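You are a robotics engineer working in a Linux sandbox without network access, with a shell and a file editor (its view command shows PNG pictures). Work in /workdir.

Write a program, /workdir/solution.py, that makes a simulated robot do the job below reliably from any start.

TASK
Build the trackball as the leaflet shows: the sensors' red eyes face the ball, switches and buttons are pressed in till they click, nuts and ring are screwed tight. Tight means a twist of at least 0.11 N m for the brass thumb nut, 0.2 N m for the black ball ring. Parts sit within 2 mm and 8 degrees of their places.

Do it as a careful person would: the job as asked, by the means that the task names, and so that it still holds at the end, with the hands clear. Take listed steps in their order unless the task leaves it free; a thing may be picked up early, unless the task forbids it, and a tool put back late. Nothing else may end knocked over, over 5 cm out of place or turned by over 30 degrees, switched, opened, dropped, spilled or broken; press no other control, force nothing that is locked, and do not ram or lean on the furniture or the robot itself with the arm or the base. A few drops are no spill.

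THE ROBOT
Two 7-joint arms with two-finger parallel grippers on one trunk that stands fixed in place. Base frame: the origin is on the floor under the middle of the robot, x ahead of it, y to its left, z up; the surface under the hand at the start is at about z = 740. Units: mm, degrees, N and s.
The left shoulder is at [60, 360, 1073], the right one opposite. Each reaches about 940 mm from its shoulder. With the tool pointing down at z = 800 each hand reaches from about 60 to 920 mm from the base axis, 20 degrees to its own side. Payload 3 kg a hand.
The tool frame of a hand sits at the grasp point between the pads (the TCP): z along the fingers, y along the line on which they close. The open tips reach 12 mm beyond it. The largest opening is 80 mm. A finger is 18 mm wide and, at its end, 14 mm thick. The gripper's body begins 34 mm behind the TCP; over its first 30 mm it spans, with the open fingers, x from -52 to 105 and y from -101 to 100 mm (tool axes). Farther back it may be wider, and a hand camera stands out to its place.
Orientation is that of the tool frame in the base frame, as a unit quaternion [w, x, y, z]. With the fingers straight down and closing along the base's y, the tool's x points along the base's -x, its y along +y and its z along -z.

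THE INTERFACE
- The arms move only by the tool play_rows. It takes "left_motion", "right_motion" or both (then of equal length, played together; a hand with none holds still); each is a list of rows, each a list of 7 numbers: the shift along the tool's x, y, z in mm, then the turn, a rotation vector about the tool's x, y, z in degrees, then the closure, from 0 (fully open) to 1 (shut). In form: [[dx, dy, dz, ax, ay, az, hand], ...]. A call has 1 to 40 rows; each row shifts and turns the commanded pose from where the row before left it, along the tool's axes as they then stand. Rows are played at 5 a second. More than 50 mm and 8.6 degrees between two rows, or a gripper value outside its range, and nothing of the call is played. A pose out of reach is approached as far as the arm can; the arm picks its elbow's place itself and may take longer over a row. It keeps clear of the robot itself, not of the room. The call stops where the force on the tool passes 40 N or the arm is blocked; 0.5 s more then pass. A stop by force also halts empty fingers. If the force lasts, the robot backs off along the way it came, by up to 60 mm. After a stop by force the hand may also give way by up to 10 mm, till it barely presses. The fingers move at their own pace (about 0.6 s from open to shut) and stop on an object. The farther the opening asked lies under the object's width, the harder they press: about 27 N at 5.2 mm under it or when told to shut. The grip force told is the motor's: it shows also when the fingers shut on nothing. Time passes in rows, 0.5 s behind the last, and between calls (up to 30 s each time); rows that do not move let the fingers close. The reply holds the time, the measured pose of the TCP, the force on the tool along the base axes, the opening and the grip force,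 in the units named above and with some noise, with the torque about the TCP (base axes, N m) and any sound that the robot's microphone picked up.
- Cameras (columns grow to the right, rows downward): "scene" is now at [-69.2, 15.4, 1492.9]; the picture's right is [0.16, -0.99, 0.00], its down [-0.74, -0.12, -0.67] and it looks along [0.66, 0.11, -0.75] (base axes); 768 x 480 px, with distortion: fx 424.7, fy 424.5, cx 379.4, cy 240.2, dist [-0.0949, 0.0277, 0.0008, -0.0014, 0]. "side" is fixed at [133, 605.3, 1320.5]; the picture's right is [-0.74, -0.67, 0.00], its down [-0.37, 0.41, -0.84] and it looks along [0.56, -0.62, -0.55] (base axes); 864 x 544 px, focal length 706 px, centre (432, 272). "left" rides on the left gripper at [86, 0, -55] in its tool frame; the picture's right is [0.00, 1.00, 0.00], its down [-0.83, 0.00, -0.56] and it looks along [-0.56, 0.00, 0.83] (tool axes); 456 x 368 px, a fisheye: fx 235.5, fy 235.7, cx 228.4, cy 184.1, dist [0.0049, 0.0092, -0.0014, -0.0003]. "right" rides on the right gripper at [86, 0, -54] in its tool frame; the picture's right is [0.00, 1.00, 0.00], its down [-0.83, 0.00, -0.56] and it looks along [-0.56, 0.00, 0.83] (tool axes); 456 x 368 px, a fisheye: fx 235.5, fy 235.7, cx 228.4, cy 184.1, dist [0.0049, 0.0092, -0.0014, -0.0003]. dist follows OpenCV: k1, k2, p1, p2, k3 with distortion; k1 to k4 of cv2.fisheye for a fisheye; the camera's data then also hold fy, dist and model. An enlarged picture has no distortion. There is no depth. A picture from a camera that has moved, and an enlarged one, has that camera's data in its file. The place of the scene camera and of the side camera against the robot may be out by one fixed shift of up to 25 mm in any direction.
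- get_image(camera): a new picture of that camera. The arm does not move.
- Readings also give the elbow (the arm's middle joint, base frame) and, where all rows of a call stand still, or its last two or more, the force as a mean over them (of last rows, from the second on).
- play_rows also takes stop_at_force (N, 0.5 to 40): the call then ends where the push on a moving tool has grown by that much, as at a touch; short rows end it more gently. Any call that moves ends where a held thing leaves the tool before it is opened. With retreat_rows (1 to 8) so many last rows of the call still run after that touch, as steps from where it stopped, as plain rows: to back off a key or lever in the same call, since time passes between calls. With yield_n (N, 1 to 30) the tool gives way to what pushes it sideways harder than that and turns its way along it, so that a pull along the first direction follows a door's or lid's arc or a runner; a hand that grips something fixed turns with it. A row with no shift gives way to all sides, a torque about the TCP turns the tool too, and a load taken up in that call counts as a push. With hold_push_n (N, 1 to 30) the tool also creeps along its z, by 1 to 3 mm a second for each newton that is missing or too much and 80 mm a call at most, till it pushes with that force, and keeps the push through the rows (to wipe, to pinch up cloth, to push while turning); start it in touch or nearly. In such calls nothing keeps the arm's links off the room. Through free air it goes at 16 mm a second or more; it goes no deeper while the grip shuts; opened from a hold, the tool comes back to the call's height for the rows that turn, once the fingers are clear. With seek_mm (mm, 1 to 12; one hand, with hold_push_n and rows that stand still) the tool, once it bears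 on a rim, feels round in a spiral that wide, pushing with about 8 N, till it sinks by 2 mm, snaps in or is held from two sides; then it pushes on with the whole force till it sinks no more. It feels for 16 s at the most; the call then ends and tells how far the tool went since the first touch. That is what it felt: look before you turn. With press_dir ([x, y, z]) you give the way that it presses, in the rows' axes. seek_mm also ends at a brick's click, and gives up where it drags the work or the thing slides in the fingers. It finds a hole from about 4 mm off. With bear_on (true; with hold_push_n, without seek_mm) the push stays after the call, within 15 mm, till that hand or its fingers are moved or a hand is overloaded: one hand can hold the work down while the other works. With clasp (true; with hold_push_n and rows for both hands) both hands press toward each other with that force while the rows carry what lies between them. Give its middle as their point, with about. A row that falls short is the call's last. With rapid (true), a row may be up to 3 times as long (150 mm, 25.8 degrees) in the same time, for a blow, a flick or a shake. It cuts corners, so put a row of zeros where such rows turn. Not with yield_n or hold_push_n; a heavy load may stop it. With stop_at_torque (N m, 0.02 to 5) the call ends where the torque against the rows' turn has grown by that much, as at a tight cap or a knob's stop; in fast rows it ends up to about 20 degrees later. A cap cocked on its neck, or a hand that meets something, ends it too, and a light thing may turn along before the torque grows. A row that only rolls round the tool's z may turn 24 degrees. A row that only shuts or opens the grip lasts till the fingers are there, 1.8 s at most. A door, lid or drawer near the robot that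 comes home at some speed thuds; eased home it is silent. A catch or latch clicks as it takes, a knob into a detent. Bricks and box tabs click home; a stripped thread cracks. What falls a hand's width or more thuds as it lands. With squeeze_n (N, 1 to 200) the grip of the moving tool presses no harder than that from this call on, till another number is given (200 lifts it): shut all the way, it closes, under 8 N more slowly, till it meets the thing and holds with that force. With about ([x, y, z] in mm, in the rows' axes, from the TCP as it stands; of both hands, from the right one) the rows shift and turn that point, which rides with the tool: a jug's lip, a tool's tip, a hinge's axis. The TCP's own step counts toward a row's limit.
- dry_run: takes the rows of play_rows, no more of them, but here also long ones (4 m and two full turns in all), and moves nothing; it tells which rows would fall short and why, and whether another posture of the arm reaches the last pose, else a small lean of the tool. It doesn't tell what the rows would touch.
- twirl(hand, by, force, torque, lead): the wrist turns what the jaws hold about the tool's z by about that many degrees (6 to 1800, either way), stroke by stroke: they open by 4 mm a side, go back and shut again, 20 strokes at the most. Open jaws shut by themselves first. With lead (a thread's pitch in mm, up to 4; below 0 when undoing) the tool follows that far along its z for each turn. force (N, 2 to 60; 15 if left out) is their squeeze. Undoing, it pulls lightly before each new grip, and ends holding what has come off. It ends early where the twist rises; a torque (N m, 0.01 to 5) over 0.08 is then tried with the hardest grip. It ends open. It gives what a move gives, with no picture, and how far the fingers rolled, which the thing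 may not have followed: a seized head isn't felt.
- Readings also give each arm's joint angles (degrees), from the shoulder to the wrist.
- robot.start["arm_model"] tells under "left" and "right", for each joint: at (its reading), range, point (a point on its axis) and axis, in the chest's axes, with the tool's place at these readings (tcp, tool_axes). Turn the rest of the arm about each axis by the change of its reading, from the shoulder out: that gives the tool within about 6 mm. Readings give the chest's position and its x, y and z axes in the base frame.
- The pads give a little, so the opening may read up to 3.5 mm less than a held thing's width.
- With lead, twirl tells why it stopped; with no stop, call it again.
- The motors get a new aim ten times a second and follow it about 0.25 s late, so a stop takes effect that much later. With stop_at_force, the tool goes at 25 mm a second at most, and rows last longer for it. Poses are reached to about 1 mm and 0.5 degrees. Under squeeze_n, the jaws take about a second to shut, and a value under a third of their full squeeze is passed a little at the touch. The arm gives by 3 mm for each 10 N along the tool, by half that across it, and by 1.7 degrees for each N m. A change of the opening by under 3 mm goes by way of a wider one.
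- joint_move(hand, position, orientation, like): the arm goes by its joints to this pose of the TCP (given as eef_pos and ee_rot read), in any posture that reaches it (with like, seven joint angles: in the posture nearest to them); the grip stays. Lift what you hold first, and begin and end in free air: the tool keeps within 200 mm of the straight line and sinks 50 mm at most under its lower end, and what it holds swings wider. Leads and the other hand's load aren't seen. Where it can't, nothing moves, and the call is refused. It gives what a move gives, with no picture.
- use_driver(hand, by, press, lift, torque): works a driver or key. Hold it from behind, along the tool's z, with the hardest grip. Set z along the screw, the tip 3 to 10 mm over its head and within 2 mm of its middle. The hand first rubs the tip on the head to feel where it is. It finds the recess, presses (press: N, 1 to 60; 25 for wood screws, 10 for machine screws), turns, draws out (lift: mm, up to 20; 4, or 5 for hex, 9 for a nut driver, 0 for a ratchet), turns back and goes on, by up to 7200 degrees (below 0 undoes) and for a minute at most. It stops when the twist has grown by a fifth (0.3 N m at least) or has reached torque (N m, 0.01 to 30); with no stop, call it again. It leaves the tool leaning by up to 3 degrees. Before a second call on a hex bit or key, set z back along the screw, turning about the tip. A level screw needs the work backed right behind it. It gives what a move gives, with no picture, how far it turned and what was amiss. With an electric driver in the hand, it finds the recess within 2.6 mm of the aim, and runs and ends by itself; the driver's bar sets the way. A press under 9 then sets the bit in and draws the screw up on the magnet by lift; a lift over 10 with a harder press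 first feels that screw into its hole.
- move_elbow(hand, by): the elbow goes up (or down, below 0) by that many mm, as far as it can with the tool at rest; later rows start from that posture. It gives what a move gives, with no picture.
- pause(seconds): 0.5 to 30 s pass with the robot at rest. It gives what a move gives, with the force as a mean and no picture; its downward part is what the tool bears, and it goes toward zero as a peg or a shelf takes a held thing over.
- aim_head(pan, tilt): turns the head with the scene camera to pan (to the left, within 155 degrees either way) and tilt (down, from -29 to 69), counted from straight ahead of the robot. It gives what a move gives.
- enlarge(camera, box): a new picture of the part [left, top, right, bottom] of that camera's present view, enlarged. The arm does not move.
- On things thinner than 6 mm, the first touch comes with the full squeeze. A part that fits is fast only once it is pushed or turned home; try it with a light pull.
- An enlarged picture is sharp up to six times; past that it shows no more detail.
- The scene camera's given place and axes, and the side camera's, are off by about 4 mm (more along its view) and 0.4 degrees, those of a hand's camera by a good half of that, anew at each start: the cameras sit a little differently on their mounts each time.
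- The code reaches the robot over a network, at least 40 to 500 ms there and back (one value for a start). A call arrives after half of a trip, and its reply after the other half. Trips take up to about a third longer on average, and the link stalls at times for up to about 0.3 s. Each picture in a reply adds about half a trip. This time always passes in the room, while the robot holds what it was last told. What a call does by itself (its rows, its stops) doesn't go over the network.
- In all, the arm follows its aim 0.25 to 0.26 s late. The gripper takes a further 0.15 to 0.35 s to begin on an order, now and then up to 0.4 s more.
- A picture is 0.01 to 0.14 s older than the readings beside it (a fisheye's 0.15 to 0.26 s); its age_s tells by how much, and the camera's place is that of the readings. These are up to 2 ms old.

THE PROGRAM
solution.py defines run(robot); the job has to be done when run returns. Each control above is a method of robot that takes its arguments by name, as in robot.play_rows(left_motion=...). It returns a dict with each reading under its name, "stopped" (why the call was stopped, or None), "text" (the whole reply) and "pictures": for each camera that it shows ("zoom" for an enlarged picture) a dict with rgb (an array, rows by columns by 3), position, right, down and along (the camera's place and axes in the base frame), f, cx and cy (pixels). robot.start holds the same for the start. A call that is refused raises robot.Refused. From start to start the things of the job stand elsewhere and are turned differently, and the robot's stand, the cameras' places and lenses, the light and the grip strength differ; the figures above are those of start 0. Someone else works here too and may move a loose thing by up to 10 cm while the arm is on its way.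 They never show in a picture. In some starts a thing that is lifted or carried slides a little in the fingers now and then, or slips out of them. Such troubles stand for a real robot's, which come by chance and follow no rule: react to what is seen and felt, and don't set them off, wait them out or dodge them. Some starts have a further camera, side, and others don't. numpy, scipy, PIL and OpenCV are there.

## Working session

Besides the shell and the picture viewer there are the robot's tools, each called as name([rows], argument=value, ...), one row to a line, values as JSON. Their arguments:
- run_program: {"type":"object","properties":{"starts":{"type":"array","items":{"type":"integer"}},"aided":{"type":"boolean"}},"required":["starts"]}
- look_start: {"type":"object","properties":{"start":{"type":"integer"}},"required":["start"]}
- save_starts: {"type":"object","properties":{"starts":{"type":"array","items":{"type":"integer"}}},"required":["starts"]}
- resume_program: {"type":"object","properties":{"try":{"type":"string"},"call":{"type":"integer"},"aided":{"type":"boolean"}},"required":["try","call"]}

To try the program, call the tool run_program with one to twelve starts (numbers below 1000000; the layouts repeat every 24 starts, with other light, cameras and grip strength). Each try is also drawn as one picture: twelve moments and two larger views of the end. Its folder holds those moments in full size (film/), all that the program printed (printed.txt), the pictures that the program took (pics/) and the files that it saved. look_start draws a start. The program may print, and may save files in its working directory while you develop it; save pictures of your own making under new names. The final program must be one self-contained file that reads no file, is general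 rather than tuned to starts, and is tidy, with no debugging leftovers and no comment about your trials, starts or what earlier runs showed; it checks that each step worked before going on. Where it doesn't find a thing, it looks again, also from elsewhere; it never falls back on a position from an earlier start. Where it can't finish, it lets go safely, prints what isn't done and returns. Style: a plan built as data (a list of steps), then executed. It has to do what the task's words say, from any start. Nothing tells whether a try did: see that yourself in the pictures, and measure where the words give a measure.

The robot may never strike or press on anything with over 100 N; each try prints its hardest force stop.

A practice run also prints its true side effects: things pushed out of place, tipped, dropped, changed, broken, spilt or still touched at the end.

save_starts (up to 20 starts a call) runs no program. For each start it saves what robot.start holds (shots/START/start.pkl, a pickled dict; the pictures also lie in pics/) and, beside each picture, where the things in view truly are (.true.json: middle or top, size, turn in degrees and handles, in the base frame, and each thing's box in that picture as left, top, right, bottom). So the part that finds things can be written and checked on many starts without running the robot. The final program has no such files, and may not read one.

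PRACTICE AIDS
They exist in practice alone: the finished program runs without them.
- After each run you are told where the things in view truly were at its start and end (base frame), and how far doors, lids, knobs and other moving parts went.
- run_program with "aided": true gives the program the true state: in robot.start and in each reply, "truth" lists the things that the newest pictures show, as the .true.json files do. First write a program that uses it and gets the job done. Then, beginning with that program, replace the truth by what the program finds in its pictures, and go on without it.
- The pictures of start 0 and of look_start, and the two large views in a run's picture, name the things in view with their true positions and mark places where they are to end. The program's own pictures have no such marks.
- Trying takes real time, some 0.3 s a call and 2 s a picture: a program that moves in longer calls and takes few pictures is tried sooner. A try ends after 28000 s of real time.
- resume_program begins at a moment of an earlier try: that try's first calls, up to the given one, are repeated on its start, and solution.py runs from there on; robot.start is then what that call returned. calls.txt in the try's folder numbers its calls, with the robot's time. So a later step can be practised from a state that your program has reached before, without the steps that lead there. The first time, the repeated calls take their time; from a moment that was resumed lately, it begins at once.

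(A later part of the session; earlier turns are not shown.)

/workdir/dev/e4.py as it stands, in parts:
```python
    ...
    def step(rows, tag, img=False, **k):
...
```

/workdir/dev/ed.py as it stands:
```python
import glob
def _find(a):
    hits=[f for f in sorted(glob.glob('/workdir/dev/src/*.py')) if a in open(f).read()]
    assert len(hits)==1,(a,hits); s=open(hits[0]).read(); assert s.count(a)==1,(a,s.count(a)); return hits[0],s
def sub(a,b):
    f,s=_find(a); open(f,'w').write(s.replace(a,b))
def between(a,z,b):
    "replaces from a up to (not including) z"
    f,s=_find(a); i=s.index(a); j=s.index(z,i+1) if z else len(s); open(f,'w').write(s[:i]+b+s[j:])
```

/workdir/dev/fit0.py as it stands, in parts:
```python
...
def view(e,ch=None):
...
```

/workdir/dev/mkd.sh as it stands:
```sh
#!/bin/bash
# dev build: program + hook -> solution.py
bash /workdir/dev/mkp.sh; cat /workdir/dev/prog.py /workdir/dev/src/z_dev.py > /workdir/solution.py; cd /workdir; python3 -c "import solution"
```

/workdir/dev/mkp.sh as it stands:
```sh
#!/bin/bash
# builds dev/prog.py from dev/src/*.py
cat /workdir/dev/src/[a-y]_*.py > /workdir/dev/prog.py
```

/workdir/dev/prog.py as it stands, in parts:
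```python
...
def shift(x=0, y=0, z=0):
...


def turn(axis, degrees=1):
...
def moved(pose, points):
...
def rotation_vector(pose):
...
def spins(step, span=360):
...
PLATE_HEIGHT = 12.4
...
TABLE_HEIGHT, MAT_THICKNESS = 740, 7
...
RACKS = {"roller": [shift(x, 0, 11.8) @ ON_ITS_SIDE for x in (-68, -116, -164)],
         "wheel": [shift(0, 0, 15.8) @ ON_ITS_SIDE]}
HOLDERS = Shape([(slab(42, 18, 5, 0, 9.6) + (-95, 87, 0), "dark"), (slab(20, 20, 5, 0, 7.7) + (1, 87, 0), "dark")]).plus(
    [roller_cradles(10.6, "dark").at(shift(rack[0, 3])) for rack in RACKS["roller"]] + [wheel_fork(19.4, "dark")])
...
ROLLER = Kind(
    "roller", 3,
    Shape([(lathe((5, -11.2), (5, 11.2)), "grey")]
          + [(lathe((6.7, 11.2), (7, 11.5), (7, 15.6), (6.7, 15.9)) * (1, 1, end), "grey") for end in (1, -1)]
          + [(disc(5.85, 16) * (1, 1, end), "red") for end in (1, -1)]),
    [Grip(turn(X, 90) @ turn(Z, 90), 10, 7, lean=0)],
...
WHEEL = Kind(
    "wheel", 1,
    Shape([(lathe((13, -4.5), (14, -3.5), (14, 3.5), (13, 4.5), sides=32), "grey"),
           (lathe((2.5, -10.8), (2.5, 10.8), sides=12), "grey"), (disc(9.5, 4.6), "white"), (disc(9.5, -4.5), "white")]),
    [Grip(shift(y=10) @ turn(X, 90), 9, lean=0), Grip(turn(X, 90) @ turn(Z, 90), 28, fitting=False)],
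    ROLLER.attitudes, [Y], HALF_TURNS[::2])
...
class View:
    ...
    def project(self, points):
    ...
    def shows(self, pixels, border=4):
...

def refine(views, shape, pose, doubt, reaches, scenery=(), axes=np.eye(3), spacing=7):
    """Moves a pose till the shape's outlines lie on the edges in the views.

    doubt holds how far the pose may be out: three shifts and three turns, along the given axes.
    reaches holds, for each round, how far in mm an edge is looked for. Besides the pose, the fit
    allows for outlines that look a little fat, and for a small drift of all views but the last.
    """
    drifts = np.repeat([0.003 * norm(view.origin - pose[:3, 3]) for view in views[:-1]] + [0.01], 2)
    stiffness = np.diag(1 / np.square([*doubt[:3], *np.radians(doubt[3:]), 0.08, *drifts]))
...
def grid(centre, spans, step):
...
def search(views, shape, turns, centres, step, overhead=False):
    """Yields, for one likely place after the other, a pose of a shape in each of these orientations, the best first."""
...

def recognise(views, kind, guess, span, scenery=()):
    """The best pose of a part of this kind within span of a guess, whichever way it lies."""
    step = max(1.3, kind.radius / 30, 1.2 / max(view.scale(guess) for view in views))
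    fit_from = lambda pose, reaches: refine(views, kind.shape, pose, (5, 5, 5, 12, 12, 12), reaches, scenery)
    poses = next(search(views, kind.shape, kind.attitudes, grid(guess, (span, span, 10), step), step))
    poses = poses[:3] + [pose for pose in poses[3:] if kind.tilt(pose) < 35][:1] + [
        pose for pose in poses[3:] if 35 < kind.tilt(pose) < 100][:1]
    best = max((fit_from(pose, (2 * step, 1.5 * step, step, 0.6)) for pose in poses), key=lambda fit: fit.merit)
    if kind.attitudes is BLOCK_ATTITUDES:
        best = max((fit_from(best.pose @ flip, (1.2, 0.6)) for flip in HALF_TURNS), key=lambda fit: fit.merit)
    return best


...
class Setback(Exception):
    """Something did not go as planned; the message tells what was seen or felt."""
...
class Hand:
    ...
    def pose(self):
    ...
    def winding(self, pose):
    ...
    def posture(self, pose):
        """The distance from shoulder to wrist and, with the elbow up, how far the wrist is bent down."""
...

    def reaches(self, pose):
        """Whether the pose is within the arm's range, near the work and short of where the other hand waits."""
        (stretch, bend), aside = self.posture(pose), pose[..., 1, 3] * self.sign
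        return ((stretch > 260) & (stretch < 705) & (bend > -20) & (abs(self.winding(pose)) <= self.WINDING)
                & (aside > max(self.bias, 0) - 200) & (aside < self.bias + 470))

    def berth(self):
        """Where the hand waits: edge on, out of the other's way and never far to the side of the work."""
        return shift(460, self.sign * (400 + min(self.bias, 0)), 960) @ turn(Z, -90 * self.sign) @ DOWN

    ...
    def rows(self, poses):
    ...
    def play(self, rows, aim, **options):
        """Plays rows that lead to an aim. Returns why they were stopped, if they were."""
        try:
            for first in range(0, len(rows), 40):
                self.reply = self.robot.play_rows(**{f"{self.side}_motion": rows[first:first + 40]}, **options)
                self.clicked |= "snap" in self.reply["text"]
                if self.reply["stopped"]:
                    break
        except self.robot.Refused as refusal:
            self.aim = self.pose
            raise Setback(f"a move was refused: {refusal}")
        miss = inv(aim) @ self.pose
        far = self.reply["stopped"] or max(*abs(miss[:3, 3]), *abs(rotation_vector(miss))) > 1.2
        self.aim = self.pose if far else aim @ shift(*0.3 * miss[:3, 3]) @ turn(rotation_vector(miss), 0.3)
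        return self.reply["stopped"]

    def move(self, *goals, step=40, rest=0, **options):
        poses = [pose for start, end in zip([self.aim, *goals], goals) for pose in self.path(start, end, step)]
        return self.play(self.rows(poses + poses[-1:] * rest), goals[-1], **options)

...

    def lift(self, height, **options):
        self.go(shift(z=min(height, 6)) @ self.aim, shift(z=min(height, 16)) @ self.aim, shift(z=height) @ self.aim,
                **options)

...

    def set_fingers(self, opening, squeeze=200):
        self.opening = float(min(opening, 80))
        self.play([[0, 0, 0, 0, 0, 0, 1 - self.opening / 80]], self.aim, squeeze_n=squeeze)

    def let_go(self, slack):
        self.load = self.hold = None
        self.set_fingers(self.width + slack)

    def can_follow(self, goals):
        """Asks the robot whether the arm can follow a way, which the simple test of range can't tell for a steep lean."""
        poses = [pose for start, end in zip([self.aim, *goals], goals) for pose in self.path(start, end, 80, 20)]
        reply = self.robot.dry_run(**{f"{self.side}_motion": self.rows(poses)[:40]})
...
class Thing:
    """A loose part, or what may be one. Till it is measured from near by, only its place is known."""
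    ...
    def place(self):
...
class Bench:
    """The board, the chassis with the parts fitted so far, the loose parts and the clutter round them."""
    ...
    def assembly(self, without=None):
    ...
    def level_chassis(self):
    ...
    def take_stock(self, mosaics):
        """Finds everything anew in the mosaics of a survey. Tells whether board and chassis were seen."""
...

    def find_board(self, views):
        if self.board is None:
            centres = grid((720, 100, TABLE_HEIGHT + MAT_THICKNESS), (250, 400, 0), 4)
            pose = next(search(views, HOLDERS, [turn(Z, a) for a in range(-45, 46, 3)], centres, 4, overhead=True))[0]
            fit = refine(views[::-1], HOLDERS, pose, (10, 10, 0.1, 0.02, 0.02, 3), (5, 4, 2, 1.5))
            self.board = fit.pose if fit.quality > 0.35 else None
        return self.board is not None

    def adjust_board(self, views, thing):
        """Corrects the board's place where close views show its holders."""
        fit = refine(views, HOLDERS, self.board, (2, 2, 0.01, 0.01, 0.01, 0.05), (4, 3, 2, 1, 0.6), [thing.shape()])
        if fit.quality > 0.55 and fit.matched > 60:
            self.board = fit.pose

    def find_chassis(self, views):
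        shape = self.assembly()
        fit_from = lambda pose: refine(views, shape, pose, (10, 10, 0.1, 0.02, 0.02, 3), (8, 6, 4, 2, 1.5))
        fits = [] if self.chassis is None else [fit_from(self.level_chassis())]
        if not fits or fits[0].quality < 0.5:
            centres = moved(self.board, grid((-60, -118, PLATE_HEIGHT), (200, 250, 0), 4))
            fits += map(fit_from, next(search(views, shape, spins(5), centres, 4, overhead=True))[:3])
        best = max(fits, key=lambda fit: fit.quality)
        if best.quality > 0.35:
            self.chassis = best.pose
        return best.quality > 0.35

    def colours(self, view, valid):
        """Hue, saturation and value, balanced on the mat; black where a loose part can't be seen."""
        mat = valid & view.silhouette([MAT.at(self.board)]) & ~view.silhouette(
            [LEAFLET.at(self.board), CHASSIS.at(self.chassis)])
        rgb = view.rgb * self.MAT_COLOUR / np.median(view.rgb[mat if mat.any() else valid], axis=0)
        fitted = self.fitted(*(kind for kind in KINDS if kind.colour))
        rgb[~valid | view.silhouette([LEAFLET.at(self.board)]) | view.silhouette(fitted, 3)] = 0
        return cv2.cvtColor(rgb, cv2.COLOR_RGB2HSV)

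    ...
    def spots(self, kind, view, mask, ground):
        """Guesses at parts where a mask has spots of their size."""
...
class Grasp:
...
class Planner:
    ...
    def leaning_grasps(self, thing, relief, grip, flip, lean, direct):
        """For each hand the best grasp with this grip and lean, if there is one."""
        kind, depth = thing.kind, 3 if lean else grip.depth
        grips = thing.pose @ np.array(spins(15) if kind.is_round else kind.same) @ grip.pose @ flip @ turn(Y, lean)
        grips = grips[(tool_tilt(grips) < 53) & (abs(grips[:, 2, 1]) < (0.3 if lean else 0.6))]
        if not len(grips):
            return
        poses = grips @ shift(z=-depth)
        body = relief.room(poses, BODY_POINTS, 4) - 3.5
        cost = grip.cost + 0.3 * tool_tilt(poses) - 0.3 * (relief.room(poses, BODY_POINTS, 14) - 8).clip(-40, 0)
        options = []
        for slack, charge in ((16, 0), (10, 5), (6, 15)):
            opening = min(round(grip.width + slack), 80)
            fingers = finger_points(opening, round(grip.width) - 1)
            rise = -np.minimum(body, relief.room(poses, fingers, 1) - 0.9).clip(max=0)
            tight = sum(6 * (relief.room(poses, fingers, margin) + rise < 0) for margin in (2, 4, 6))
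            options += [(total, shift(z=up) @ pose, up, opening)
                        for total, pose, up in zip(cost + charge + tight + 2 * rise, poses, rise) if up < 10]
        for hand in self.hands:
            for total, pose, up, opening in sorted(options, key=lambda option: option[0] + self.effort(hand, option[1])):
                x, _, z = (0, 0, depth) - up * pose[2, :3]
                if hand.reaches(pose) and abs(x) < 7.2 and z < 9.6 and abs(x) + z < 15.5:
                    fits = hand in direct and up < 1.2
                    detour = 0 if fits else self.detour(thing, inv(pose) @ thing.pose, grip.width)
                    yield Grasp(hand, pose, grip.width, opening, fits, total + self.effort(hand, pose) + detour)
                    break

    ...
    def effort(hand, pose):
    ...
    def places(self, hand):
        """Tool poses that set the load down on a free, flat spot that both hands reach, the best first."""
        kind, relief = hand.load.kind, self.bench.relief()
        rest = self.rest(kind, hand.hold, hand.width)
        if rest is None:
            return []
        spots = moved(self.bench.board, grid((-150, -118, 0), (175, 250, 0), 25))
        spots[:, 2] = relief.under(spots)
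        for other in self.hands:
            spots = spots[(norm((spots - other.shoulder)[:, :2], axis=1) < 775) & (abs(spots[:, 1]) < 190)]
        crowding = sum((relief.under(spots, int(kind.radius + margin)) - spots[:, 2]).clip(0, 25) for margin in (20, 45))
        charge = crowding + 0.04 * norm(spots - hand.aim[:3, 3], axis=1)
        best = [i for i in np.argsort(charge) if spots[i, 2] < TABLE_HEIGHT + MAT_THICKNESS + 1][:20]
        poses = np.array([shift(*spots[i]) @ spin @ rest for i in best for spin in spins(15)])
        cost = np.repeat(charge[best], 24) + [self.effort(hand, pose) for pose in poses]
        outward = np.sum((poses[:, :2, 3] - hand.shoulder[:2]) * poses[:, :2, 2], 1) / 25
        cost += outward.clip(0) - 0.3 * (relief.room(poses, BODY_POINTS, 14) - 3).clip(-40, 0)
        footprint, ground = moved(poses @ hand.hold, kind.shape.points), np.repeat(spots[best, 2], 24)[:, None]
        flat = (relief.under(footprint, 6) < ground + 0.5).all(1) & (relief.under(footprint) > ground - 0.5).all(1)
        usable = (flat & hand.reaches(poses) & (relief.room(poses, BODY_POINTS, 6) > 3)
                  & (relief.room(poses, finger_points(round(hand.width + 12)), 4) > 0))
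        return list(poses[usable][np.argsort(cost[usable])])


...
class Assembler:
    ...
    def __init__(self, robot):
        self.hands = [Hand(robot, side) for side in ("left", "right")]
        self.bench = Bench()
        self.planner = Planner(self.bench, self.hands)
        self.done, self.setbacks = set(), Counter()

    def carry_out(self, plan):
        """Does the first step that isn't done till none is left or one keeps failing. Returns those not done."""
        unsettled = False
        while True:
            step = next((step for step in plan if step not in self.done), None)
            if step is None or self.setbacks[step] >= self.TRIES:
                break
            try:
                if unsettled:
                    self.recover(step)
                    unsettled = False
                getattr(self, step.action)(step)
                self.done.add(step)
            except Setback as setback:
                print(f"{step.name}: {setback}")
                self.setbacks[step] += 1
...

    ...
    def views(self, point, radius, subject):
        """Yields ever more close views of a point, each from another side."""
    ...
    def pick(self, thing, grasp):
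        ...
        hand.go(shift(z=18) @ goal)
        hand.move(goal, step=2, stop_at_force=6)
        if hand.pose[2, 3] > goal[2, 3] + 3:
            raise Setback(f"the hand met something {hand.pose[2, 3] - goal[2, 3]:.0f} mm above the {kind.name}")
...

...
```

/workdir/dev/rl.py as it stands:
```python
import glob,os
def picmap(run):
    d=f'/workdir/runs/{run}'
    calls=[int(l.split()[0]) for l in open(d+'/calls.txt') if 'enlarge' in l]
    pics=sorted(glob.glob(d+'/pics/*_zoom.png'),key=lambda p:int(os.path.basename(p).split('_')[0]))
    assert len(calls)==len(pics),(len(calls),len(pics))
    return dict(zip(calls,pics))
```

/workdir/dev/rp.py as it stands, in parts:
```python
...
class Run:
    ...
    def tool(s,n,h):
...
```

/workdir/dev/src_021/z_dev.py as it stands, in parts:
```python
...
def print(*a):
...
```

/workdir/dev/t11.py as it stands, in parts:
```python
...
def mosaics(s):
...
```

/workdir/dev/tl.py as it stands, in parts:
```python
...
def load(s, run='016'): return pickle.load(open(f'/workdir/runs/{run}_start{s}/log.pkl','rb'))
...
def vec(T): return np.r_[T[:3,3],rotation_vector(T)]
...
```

```bash
cd /workdir/dev; cat > t39.py <<'E'
from rp import *
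import glob,collections
D=collections.defaultdict(list)
for p in sorted(glob.glob('/workdir/runs/02[12]_start*')):
    r=Run(p.split('/')[-1]); last={'left':None,'right':None}; t=0
    for n,(name,k,rep) in enumerate(r.log):
        if not isinstance(rep,dict) or 'time' not in rep: continue
        if name=='play_rows':
            h='left' if 'left_motion' in k else 'right'; rows=k[h+'_motion']
            if len(rows)==1 and not any(rows[0][:6]) and last[h] is not None and rows[0][6]<1 and last[h][1]>8:
                op=80*(1-rows[0][6]); 
                D[round(last[h][0]/3)*3,round(op-last[h][0])].append((rep['time']-t,rep[h+'_width']-op,rep[h+'_grasp_force'],p[-11:],n))
            last[h]=(rep[h+'_width'],rep[h+'_grasp_force'])
        t=rep['time']
for k in sorted(D):
    a=np.array([x[:3] for x in D[k]]); print(k,len(a),'dt',np.percentile(a[:,0],[0,50,100]),'dw',np.percentile(a[:,1],[0,50,100]),'g max',a[:,2].max(),[x[3:] for x in D[k] if abs(x[1])>1 or x[2]>3][:4])
E
python3 t39.py; python3 - <<'E'
import pickle
L,_=pickle.load(open('/workdir/runs/022_start35/log.pkl','rb'))
for n in (23,24,34,35,36): print(n,L[n][1] if n in(35,) else '',L[n][2]['text'].split('truth')[0][:1500],'\n')
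E
```

```text
(0, 4) 29 dt [1.1 1.6 2.2] dw [-0.5 -0.1  0.2] g max 0.2 []
(6, 6) 4 dt [1.2  1.35 1.6 ] dw [-0.2  -0.05  0.5 ] g max 0.1 []
(6, 12) 7 dt [1.2 1.5 1.8] dw [-0.3 -0.1  0. ] g max 0.2 []
(9, 6) 79 dt [1.1 1.4 2.3] dw [-0.6  0.   4.9] g max 21.6 [('022_start35', 35)]
(9, 8) 13 dt [1.1 1.3 2.3] dw [-0.5 -0.   0.4] g max 0.2 []
(9, 12) 3 dt [1.2 1.4 1.5] dw [0. 0. 0.] g max 0.2 []
(15, 8) 8 dt [1.2 1.6 1.9] dw [-0.2   0.05  0.5 ] g max 0.1 []
(15, 9) 1 dt [1.5 1.5 1.5] dw [0. 0. 0.] g max 0.0 []
(15, 12) 1 dt [1.5 1.5 1.5] dw [0.4 0.4 0.4] g max 0.0 []
(18, 6) 24 dt [1.1 1.3 2.4] dw [-0.3 -0.   0.4] g max 0.2 []
(18, 8) 58 dt [1.1  1.65 2.2 ] dw [-0.5  0.   0.6] g max 0.2 []
(18, 9) 284 dt [1.  1.6 2.3] dw [-0.3  0.2  0.7] g max 0.2 []
(18, 12) 28 dt [1.  1.4 1.7] dw [-0.4  0.   0.4] g max 0.2 []
(21, 0) 1 dt [2.3 2.3 2.3] dw [-0.2 -0.2 -0.2] g max 0.0 []
(27, 8) 26 dt [1.  1.3 1.6] dw [-0.3   0.05  0.4 ] g max 0.4 []
(27, 12) 7 dt [1.2 1.4 1.8] dw [-0.4  0.   0.2] g max 0.1 []
(30, 12) 14 dt [1.  1.5 2.3] dw [-0.4  0.   0.3] g max 0.2 []
(42, 9) 12 dt [1.  1.4 1.6] dw [-0.4  -0.05  0.3 ] g max 0.3 []
(57, 5) 14 dt [1.1  1.35 1.9 ] dw [-0.2  0.1  0.6] g max 0.2 []
(57, 6) 25 dt [1.1 1.5 2.1] dw [-0.6  0.1  0.5] g max 0.2 []
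(57, 7) 1 dt [1.7 1.7 1.7] dw [-0.2 -0.2 -0.2] g max 0.0 []
(57, 12) 1 dt [1.2 1.2 1.2] dw [-0.1 -0.1 -0.1] g max 0.1 []
23  time: 40.0
left_eef_pos: [663.5, 39.1, 763.5]
left_ee_rot: [0.001, 0.707, 0.708, 0.001]
left_force: [0.6, -0.3, -0.1]
left_torque: [-0.01, 0.03, 0.01]
left_width: 25.8
left_grasp_force: 0.1
left_joint angles: [12.0, 50.7, 18.2, 92.2, -22.0, 40.4, -49.1]
left_elbow: [343.8, 274.1, 1209.4]
right_eef_pos: [458.4, -400.4, 961.7]
right_ee_rot: [0.001, -0.706, 0.708, -0.002]
right_force: [0.2, -0.2, -0.2]
right_torque: [-0.01, -0.02, 0.01]
right_width: 69.7
right_grasp_force: 0.1
right_joint angles: [0.1, -15.7, -6.1, 153.8, -2.6, 41.6, -93.7]
right_elbow: [50.3, -367.1, 1398.7]
left joints allow a turn about the tool's z of: [180.0, -200.0]
chest position: [-0.1, 0.1, 1073.0]
chest axes: [[1.0, 0.0, 0.0], [0.0, 1.0, 0.0], [0.0, 0.0, 1.0]]
head pan, tilt: [-9.9, 48.5] 

24  time: 41.8
left_eef_pos: [663.4, 39.2, 763.5]
left_ee_rot: [0.001, 0.703, 0.711, 0.001]
left_force: [-0.2, -0.7, 0.3]
left_mean force: [-0.01, 0.02, 0.11]
left_torque: [0.0, -0.01, -0.03]
left_width: 8.8
left_grasp_force: 21.7
left_joint angles: [12.1, 50.7, 18.1, 92.3, -21.9, 40.4, -48.7]
left_elbow: [343.8, 274.1, 1209.4]
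right_eef_pos: [458.4, -400.3, 961.7]
right_ee_rot: [0.001, -0.706, 0.708, -0.002]
right_force: [-0.2, -0.2, 0.3]
right_mean force: [-0.07, 0.01, 0.25]
right_torque: [0.01, 0.01, 0.0]
right_width: 69.7
right_grasp_force: 0.2
right_joint angles: [0.1, -15.7, -6.1, 153.8, -2.6, 41.6, -93.7]
right_elbow: [50.3, -367.1, 1398.7]
left joints allow a turn about the tool's z of: [180.0, -200.0]
chest position: [-0.1, 0.1, 1073.0]
chest axes: [[1.0, 0.0, 0.0], [0.0, 1.0, 0.0], [0.0, 0.0, 1.0]]
head pan, tilt: [-9.9, 48.5] 

34  time: 55.0
left_eef_pos: [679.1, -78.6, 773.7]
left_ee_rot: [-0.004, 0.707, 0.708, 0.004]
left_force: [-0.5, -2.5, 2.9]
left_torque: [0.01, 0.0, -0.01]
left_width: 8.8
left_grasp_force: 22.1
left_joint angles: [23.6, 63.5, 18.3, 65.3, -20.8, 54.5, -45.3]
left_elbow: [340.7, 206.7, 1144.2]
right_eef_pos: [458.4, -400.4, 961.7]
right_ee_rot: [0.001, -0.706, 0.708, -0.002]
right_force: [0.1, -0.1, -0.5]
right_torque: [0.02, 0.03, -0.02]
right_width: 69.7
right_grasp_force: 0.1
right_joint angles: [0.1, -15.7, -6.1, 153.8, -2.6, 41.6, -93.7]
right_elbow: [53.7, -368.3, 1398.8]
left joints allow a turn about the tool's z of: [170.0, -180.0]
chest position: [-0.2, 0.1, 1073.0]
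chest axes: [[1.0, 0.0, 0.0001], [0.0, 1.0, 0.0], [-0.0001, 0.0, 1.0]]
head pan, tilt: [-9.9, 48.5] 

35 {'left_motion': [[0, 0, 0, 0, 0, 0, 0.815]], 'squeeze_n': 200} time: 56.9
left_eef_pos: [679.5, -76.8, 772.2]
left_ee_rot: [-0.004, 0.707, 0.708, 0.004]
left_force: [1.3, 2.7, -0.8]
left_mean force: [0.51, 0.63, 0.52]
left_torque: [-0.07, 0.05, -0.01]
left_width: 19.7
left_grasp_force: 21.6
left_joint angles: [23.5, 63.6, 18.2, 65.4, -20.9, 54.4, -45.4]
left_elbow: [338.5, 208.2, 1145.1]
right_eef_pos: [458.5, -400.3, 961.7]
right_ee_rot: [0.001, -0.706, 0.708, -0.002]
right_force: [0.6, 0.4, -0.6]
right_mean force: [0.07, 0.08, 0.1]
right_torque: [0.0, 0.0, 0.0]
right_width: 69.7
right_grasp_force: 0.2
right_joint angles: [0.1, -15.7, -6.1, 153.8, -2.6, 41.6, -93.7]
right_elbow: [53.4, -371.6, 1396.7]
left joints allow a turn about the tool's z of: [170.0, -180.0]
chest position: [0.0, 0.2, 1073.0]
chest axes: [[1.0, 0.0, -0.0001], [0.0, 1.0, -0.0001], [0.0001, 0.0001, 1.0]]
head pan, tilt: [-9.9, 48.5] 

36  time: 58.7
left_eef_pos: [679.2, -77.1, 822.5]
left_ee_rot: [-0.003, 0.706, 0.708, 0.006]
left_force: [0.3, -0.8, -6.2]
left_mean force: [-0.49, 0.15, -5.71]
left_torque: [-0.02, -0.3, 0.01]
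left_width: 20.1
left_grasp_force: 21.8
left_joint angles: [22.8, 57.9, 19.1, 68.2, -20.1, 57.2, -45.4]
left_elbow: [335.3, 215.3, 1172.5]
right_eef_pos: [458.6, -400.3, 961.6]
right_ee_rot: [0.001, -0.706, 0.708, -0.002]
right_force: [0.5, 0.0, -0.1]
right_mean force: [-0.25, -0.33, -0.11]
right_torque: [-0.01, -0.01, 0.02]
right_width: 69.7
right_grasp_force: 0.0
right_joint angles: [0.1, -15.7, -6.1, 153.8, -2.6, 41.6, -93.7]
right_elbow: [53.4, -371.6, 1396.7]
left joints allow a turn about the tool's z of: [170.0, -180.0]
chest position: [0.0, 0.1, 1073.0]
chest axes: [[1.0, 0.0, -0.0001], [0.0, 1.0, 0.0], [0.0001, 0.0, 1.0]]
head pan, tilt: [-9.9, 48.5] 
```

```bash
cd /workdir/dev; cat t35.py; cat > t40.py <<'E'
from rp import *
import glob,collections
D=collections.defaultdict(list)
for p in sorted(glob.glob('/workdir/runs/02[12]_start*')):
    r=Run(p.split('/')[-1]); prev={'left':(0,False),'right':(0,False)}
    for n,(name,k,rep) in enumerate(r.log):
        if not isinstance(rep,dict) or name!='play_rows': continue
        h='left' if 'left_motion' in k else 'right'; rows=np.array(k[h+'_motion']); T=np.eye(4)
        for row in rows: T=T@shift(*row[:3])@turn(row[3:6])
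        m,st=prev[h]; plain=not rep['stopped'] and 'hold_push_n' not in k
        if plain and not st:
            a,b=r.tool(m,h),r.tool(n,h); e=(b-a@T)[:3,3]; d=norm(T[:3,3]); rot=np.abs(rows[:,3:6]).sum()
            key=(int(np.searchsorted([0.01,1.5,3,6,12,25,60],d)),rot>3,'stop_at_force' in k, not np.abs(rows[-1,:6]).max()>1e-6)
            D[key].append(e)
        prev[h]=(n,not plain)
for k in sorted(D):
    a=np.array(D[k])
    if len(a)>5: print(k,len(a),'sd',a.std(0),'p95',np.percentile(norm(a,axis=1),95).round(2))
E
python3 t40.py
```

```text
from rp import *
import glob,os
# simulate gains: e_k sequences (measured - commanded) between resets
SEQ=[]
for d in sorted(glob.glob('/workdir/runs/022_start*')):
    r=Run(os.path.basename(d)); h='left'; cmd=r.tool(0,h); s=[]; D=[]
    for n,(name,k,rep) in enumerate(r.log):
        if name=='play_rows' and h+'_motion' in k or k.get('hand')==h:
            T=r.tool(n,h)
            if name!='play_rows' or rep['stopped'] or 'hold_push_n' in k or 'commanded pose' in rep['text'] or 'reach' in rep['text']: cmd=T; SEQ.append(s); s=[]; continue
            c0=cmd
            for row in k[h+'_motion']: cmd=cmd@shift(*row[:3])@turn(row[3:6])
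            s.append(((T-cmd)[:3,3],norm((cmd-c0)[:3,3]),norm(rep['left_force'])))
            if len(s)>1 and .5<s[-1][1]<35: D.append(s[-1][0]-s[-2][0])
    print(os.path.basename(d),np.std(D,0),end='; ')
print()
for g,thr in ((.3,1.2),(.3,3),(.5,3),(.6,3),(.7,3),(.85,3),(1,3)):
    R=[]
    for s in SEQ:
        est=np.zeros(3)
        for i,(e,d,f) in enumerate(s):
            m=e-est
            if i and .5<d<35 and f<2: R.append(m)
            est=est+m*(1 if abs(m).max()>thr else g)
    R=np.array(R); print(g,thr,R.std(0),np.percentile(abs(R),99,axis=0))
(0, np.False_, False, True) 777 sd [0.29 0.28 0.32] p95 1.16
(0, np.True_, False, False) 339 sd [0.76 0.62 1.08] p95 2.92
(1, np.False_, False, False) 140 sd [0.47 0.46 0.41] p95 1.27
(1, np.False_, True, True) 36 sd [0.42 0.52 0.53] p95 1.39
(1, np.True_, False, True) 244 sd [0.93 0.87 0.83] p95 3.12
(2, np.False_, False, False) 55 sd [0.52 0.44 0.42] p95 1.37
(2, np.False_, True, False) 15 sd [0.48 0.64 0.5 ] p95 1.49
(2, np.False_, True, True) 127 sd [0.47 0.48 0.52] p95 1.37
(2, np.True_, False, True) 161 sd [1.1  1.2  1.21] p95 3.25
(3, np.False_, False, False) 17 sd [0.82 0.72 0.56] p95 2.06
(3, np.False_, False, True) 238 sd [0.67 0.69 0.62] p95 2.03
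(3, np.False_, True, False) 23 sd [0.64 0.55 0.61] p95 1.75
(3, np.False_, True, True) 105 sd [0.48 0.56 0.55] p95 1.32
(4, np.False_, True, False) 33 sd [0.55 0.71 0.98] p95 2.45
(5, np.False_, False, False) 301 sd [0.65 0.62 0.65] p95 1.88
(5, np.False_, False, True) 33 sd [0.79 0.66 0.86] p95 2.38
(5, np.False_, True, False) 358 sd [0.73 0.68 0.88] p95 2.44
(5, np.True_, False, True) 15 sd [0.76 0.62 0.69] p95 2.04
(6, np.False_, False, False) 119 sd [0.83 0.88 0.91] p95 2.61
(6, np.False_, False, True) 565 sd [0.84 0.85 1.07] p95 2.99
(6, np.False_, True, True) 223 sd [0.86 0.86 0.77] p95 2.5
(6, np.True_, False, True) 300 sd [0.74 0.71 0.74] p95 2.18
(7, np.False_, False, False) 20 sd [0.94 1.19 1.35] p95 3.46
(7, np.False_, False, True) 86 sd [1.2  1.26 1.24] p95 3.59
(7, np.True_, False, False) 14 sd [0.97 0.92 0.79] p95 2.06
(7, np.True_, False, True) 978 sd [1.31 1.29 1.26] p95 3.93
```

```bash
cd /workdir/dev; cp -r src src_022; cat > e1.py <<'E'
from ed import *
between('    def reaches(self, pose):','    def berth(self):','''    def covers(self, points, margin=0):
        """Whether points lie near the work and short of where the other hand waits."""
        aside = points[..., 1] * self.sign
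        return (aside > max(self.bias, 0) - 200 + margin) & (aside < self.bias + 470 - margin)

    def reaches(self, pose):
        stretch, bend = self.posture(pose)
        return ((stretch > 260) & (stretch < 705) & (bend > -20) & (abs(self.winding(pose)) <= self.WINDING)
                & self.covers(pose[..., :3, 3]))

''')
sub('''max(*abs(miss[:3, 3]), *abs(rotation_vector(miss))) > 1.2
        self.aim = self.pose if far else aim @ shift(*0.3 * miss[:3, 3]) @ turn(rotation_vector(miss), 0.3)''',
'''max(*abs(miss[:3, 3]), *abs(rotation_vector(miss))) > 2.5
        self.aim = self.pose if far else aim @ shift(*0.65 * miss[:3, 3]) @ turn(rotation_vector(miss), 0.65)''')
sub('''    def lift(self, height, **options):''','''    def settle(self, goal):
        """Takes out, in small steps, what a move has left over."""
        for _ in range(3):
            self.aim = self.pose
            if norm((self.aim - goal)[:3, 3]) < 1 or self.move(goal, stop_at_force=4):
                return

    def lift(self, height, **options):''')
between('    def set_fingers(self','    def let_go','''    def set_fingers(self, opening, squeeze=200):
        """Shuts or opens the fingers; farther than asked if they would stay clamped on something wider."""
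        for _ in range(4):
            self.opening = float(min(opening, 80))
            self.play([[0, 0, 0, 0, 0, 0, 1 - self.opening / 80]], self.aim, squeeze_n=squeeze)
            if opening == 0 or self.reply[f"{self.side}_grasp_force"] < 3 or self.width < self.opening:
                return
            opening = self.width + 4
        raise Setback(f"the {self.side} fingers do not come free")

''')
sub('''        hand.move(goal, step=2, stop_at_force=6)
        if hand.pose[2, 3] > goal[2, 3] + 3:''','''        if not hand.move(goal, step=2, stop_at_force=6):
            hand.settle(goal)
        if hand.pose[2, 3] > goal[2, 3] + 3:''')
sub('''            spots = spots[(norm((spots - other.shoulder)[:, :2], axis=1) < 775) & (abs(spots[:, 1]) < 190)]''',
'''            spots = spots[(norm((spots - other.shoulder)[:, :2], axis=1) < 775) & other.covers(spots, 25)]''')
sub('''                    yield Grasp(hand, pose, grip.width, opening, fits, total + self.effort(hand, pose) + detour)''',
'''                    total += detour + self.effort(hand, pose) + 12 * max(abs(x) + z - 11.5, 0)
                    yield Grasp(hand, pose, grip.width, opening, fits, total)''')
sub('''

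def recognise(views''','''

def find_level(views, shape, turns, centres, reaches):
    """The best fit of a large shape that lies level. It is looked for in each view, as one may not show it."""
    poses = [pose for view in views for near in [centres[view.shows(view.project(centres), 40)]] if len(near)
             for found in islice(search([view], shape, turns, near, 4, overhead=True), 2) for pose in found[:2]]
    return max((refine(views, shape, pose, LEVEL, reaches) for pose in poses), key=lambda fit: fit.quality)


def recognise(views''')
sub('''def refine(views, shape''','''LEVEL = (10, 10, 0.1, 0.02, 0.02, 3)    # the doubt about the pose of a thing that lies flat at a known height


def refine(views, shape''')
between('    def find_board(self','    def adjust_board','''    def find_board(self, views):
        """Finds the board by its holders, which are then the first guess at where the rollers and the wheel are."""
        if self.board is None:
            centres = grid((720, 100, TABLE_HEIGHT + MAT_THICKNESS), (250, 400, 0), 4)
            fit = find_level(views[::-1], HOLDERS, [turn(Z, a) for a in range(-45, 46, 3)], centres, (5, 4, 2, 1.5))
            if fit.quality > 0.35:
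                self.board = fit.pose
                self.loose = [Thing(kind, self.board @ rack) for kind in (WHEEL, ROLLER) for rack in RACKS[kind.name]]
        return self.board is not None

''')
between('    def find_chassis(self','    def colours','''    def find_chassis(self, views):
        shape, reaches = self.assembly(), (8, 6, 4, 2, 1.5)
        fits = [] if self.chassis is None else [refine(views, shape, self.level_chassis(), LEVEL, reaches)]
        if not fits or fits[0].quality < 0.5:
            centres = moved(self.board, grid((-60, -118, PLATE_HEIGHT), (200, 250, 0), 4))
            fits.append(find_level(views, shape, spins(5), centres, reaches))
        best = max(fits, key=lambda fit: fit.quality)
        if best.quality > 0.35:
            self.chassis = best.pose
        return best.quality > 0.35

''')
E
python3 e1.py && bash mkd.sh && head -20 tl.py | cut -c1-160; cat > t41.py <<'E'
from rp import *
import re
from multiprocessing import Pool
def one(s):
    r=Run(s); out=[]; b=Bench()
    for l in open(f'/workdir/runs/{s}/trace.txt'):
        m=re.match(r'\[(\d+) t\d+\] stock ',l)
        if not m or (out and '35' not in s): continue
        n=int(m[1]); t0=time.time(); ok=b.take_stock(r.mosaics(n))
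        T=[t for e in r.log[n-8:n+1] if isinstance(e[2],dict) for t in e[2].get('truth',[])]
        bad=[(t.kind.name,t.place.round(),round(t.score,2)) for t in b.loose if not any(t.kind.name in u['name'] and norm((u['centre']-t.place)[:2])<13 for u in T)]
        out.append(f'{s} {n} {ok} {time.time()-t0:.1f}s {vec(b.board)[[0,1,5]]} {vec(b.chassis)[[0,1,5]]} {len(b.loose)} {bad} '+str([(t['centre'],t['tilt'],t.get('turn')) for t in T if 'chassis' in t['name']][:1]))
    return out
with Pool(2) as p:
    for o in p.imap(one,sys.argv[1:]): print('\n'.join(o),flush=True)
E
python3 t41.py 022_start{24,25,26,27,28,29,30,31,32,33,34,35} 021_start{0,1,2,3,4,5,6,7,8,9,10,11}
```

```text
import sys, pickle, time; sys.path.insert(0,'/workdir/dev')
from prog import *
np.set_printoptions(precision=2, suppress=True, linewidth=200)
def load(s, run='016'): return pickle.load(open(f'/workdir/runs/{run}_start{s}/log.pkl','rb'))
def toolpose(e):
    h=e['cam']; q=e['state'][h+'_ee_rot']
    return frame(Rotation.from_quat([*q[1:],q[0]]).as_matrix(), e['state'][h+'_eef_pos'])
def campose(pic):
    R=np.c_[pic['right'],pic['down'],pic['along']]
    return frame(Rotation.from_matrix(R).as_matrix(), pic['position'])
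def rawview(e, fix=np.eye(4), blockers=()):
    p=e['pic']; return View(p['rgb'], campose(p)@fix, p['f'], (p['cx']-.5,p['cy']-.5), blockers)
def draw(view, shape, scenery=(), scale=1, spacing=5, im=None, col=(0,0,255)):
    if im is None: im=cv2.resize(np.ascontiguousarray(view.rgb[...,::-1]).clip(0,255).astype(np.uint8),None,fx=scale,fy=scale,interpolation=cv2.INTER_CUBIC)
    P,n,w=outline(view,shape,[*view.blockers,*scenery],spacing)
    if len(P):
        uv=view.project(P); off,ok=find_edges(view,uv,n,w,3); good=ok&(abs(off)<0.8+0.2*view.scale(P))
        for p,g in zip(uv,good): cv2.circle(im,tuple(np.round(((p+.5)*scale-.5)*16).astype(int)),14,(0,255,0) if g else col,-1,cv2.LINE_AA,4)
    return im
def sheet(ims, cols, path='/tmp/m.png', size=None):
022_start24 12 True 10.1s [731.36 138.32   0.27] [633.32  20.93   0.14] 16 [] []
022_start25 12 True 11.8s [731.79 140.37   0.01] [632.89  20.61  -0.1 ] 16 [] []
022_start26 12 True 9.0s [732.41 139.12   0.06] [634.8   18.4   -0.07] 16 [] []
022_start27 12 True 8.9s [733.7   38.47   0.18] [635.85 -79.08   0.09] 16 [] []
022_start28 12 True 11.2s [731.24 138.24  -0.1 ] [632.63  19.06   0.  ] 16 [] []
022_start29 12 True 11.0s [732.57  38.69   0.07] [634.44 -79.94  -0.11] 16 [] []
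022_start30 12 True 9.4s [731.92  37.89   0.04] [634.28 -79.09  -0.04] 16 [] []
022_start31 12 True 8.8s [730.29 238.13  -0.11] [635.26 119.52  -0.15] 16 [] []
022_start32 12 True 9.0s [730.47  38.75   0.18] [633.6  -79.85   0.07] 16 [] []
022_start33 12 True 10.8s [783.2  237.33   0.  ] [683.42 123.23  -0.21] 16 [] []
022_start34 12 True 9.0s [732.66  39.87   0.05] [633.8  -78.27   0.1 ] 16 [] []
022_start35 12 True 12.3s [733.03  39.62   0.21] [632.01 -80.03   0.2 ] 16 [] []
022_start35 49 False 3.2s [733.03  39.62   0.21] [632.01 -80.03   0.2 ] 16 [('roller', array([666.,  40., 759.]), 0.85)] []
022_start35 59 False 2.4s [733.03  39.62   0.21] [632.01 -80.03   0.2 ] 16 [('roller', array([666.,  40., 759.]), 0.85)] []
022_start35 69 False 4.0s [733.03  39.62   0.21] [632.01 -80.03   0.2 ] 16 [('roller', array([666.,  40., 759.]), 0.85)] []
022_start35 79 False 3.0s [733.03  39.62   0.21] [632.01 -80.03   0.2 ] 16 [('roller', array([666.,  40., 759.]), 0.85)] []
022_start35 89 False 3.0s [733.03  39.62   0.21] [632.01 -80.03   0.2 ] 16 [('roller', array([666.,  40., 759.]), 0.85)] []
021_start0 12 True 10.0s [732.62 138.76   0.27] [634.27  18.76   0.08] 16 [] []
021_start1 12 True 8.8s [732.42 137.91  -0.06] [633.63  18.11  -0.11] 16 [] []
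021_start2 12 True 8.9s [732.12 139.2    0.09] [632.34  20.09   0.1 ] 16 [] []
021_start3 13 True 8.3s [732.07  38.19  -0.14] [632.7  -80.52  -0.18] 16 [] []
021_start4 12 True 9.7s [730.47 138.67  -0.06] [631.95  20.42   0.06] 16 [] []
021_start5 12 True 9.5s [730.39  38.86   0.17] [631.35 -78.48  -0.11] 16 [] []
021_start6 12 True 8.3s [731.06  39.41   0.25] [633.13 -78.24   0.12] 16 [] []
021_start7 12 True 8.4s [731.97 238.09   0.18] [633.   120.42   0.14] 16 [] []
021_start8 13 True 8.3s [731.98  37.38   0.  ] [632.29 -79.31  -0.15] 16 [] []
021_start9 12 True 8.8s [783.16 237.67   0.11] [683.03 120.22   0.01] 16 [] []
021_start10 13 True 8.2s [732.76  37.19   0.11] [634.15 -78.02  -0.21] 16 [] []
021_start11 12 True 7.8s [729.65  39.28   0.15] [633.53 -80.47   0.07] 16 [] []
```

```bash
cd /workdir/dev; cat > e2.py <<'E'
from ed import *
sub('''        self.done, self.setbacks = set(), Counter()
''','''        self.done, self.setbacks, self.troubles = set(), Counter(), (Setback, robot.Refused)
''')
sub('''            except Setback as setback:
                print(f"{step.name}: {setback}")''','''            except self.troubles as setback:
                print(f"{step.name}: {setback}")''')
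sub('''            except Setback as setback:
                print(f"clearing''','''            except self.troubles as setback:
                print(f"clearing''')
between('''        try:
            for first in range(0, len(rows), 40):''','''        miss = inv(aim) @ self.pose''','''        for first in range(0, len(rows), 40):
            self.reply = self.robot.play_rows(**{f"{self.side}_motion": rows[first:first + 40]}, **options)
            self.aim = self.pose
            self.clicked |= "snap" in self.reply["text"]
            if self.reply["stopped"]:
                return self.reply["stopped"]
''')
between('''        far = self.reply["stopped"] or max(''','''    def move(self''','''        if max(*abs(miss[:3, 3]), *abs(rotation_vector(miss))) < 2.5:
            self.aim = aim @ shift(*0.65 * miss[:3, 3]) @ turn(rotation_vector(miss), 0.65)
        return None

''')
E
python3 e2.py; sed -i 's/^FILL = True/FILL = False/; s/^SEED = 0/SEED = 1/; s/^CHANCE = .*/CHANCE = dict(roller=.3, wheel=.5, sensor=.3, switch=.3, cover=.3, nut=.25, ball=.3, ring=.35, button=.3)/' src/z_drop.txt; cat mkdrop.sh; bash mkdrop.sh; sed -n '/def play/,/def move/p' prog.py
```

```text
#!/bin/bash
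bash /workdir/dev/mkp.sh; cat /workdir/dev/prog.py /workdir/dev/src/z_dev.py /workdir/dev/src/z_drop.txt > /workdir/solution.py; cd /workdir; python3 -c "import solution"
    def play(self, rows, aim, **options):
        """Plays rows that lead to an aim. Returns why they were stopped, if they were."""
        for first in range(0, len(rows), 40):
            self.reply = self.robot.play_rows(**{f"{self.side}_motion": rows[first:first + 40]}, **options)
            self.aim = self.pose
            self.clicked |= "snap" in self.reply["text"]
            if self.reply["stopped"]:
                return self.reply["stopped"]
        miss = inv(aim) @ self.pose
        if max(*abs(miss[:3, 3]), *abs(rotation_vector(miss))) < 2.5:
            self.aim = aim @ shift(*0.65 * miss[:3, 3]) @ turn(rotation_vector(miss), 0.65)
        return None

    def move(self, *goals, step=40, rest=0, **options):
```

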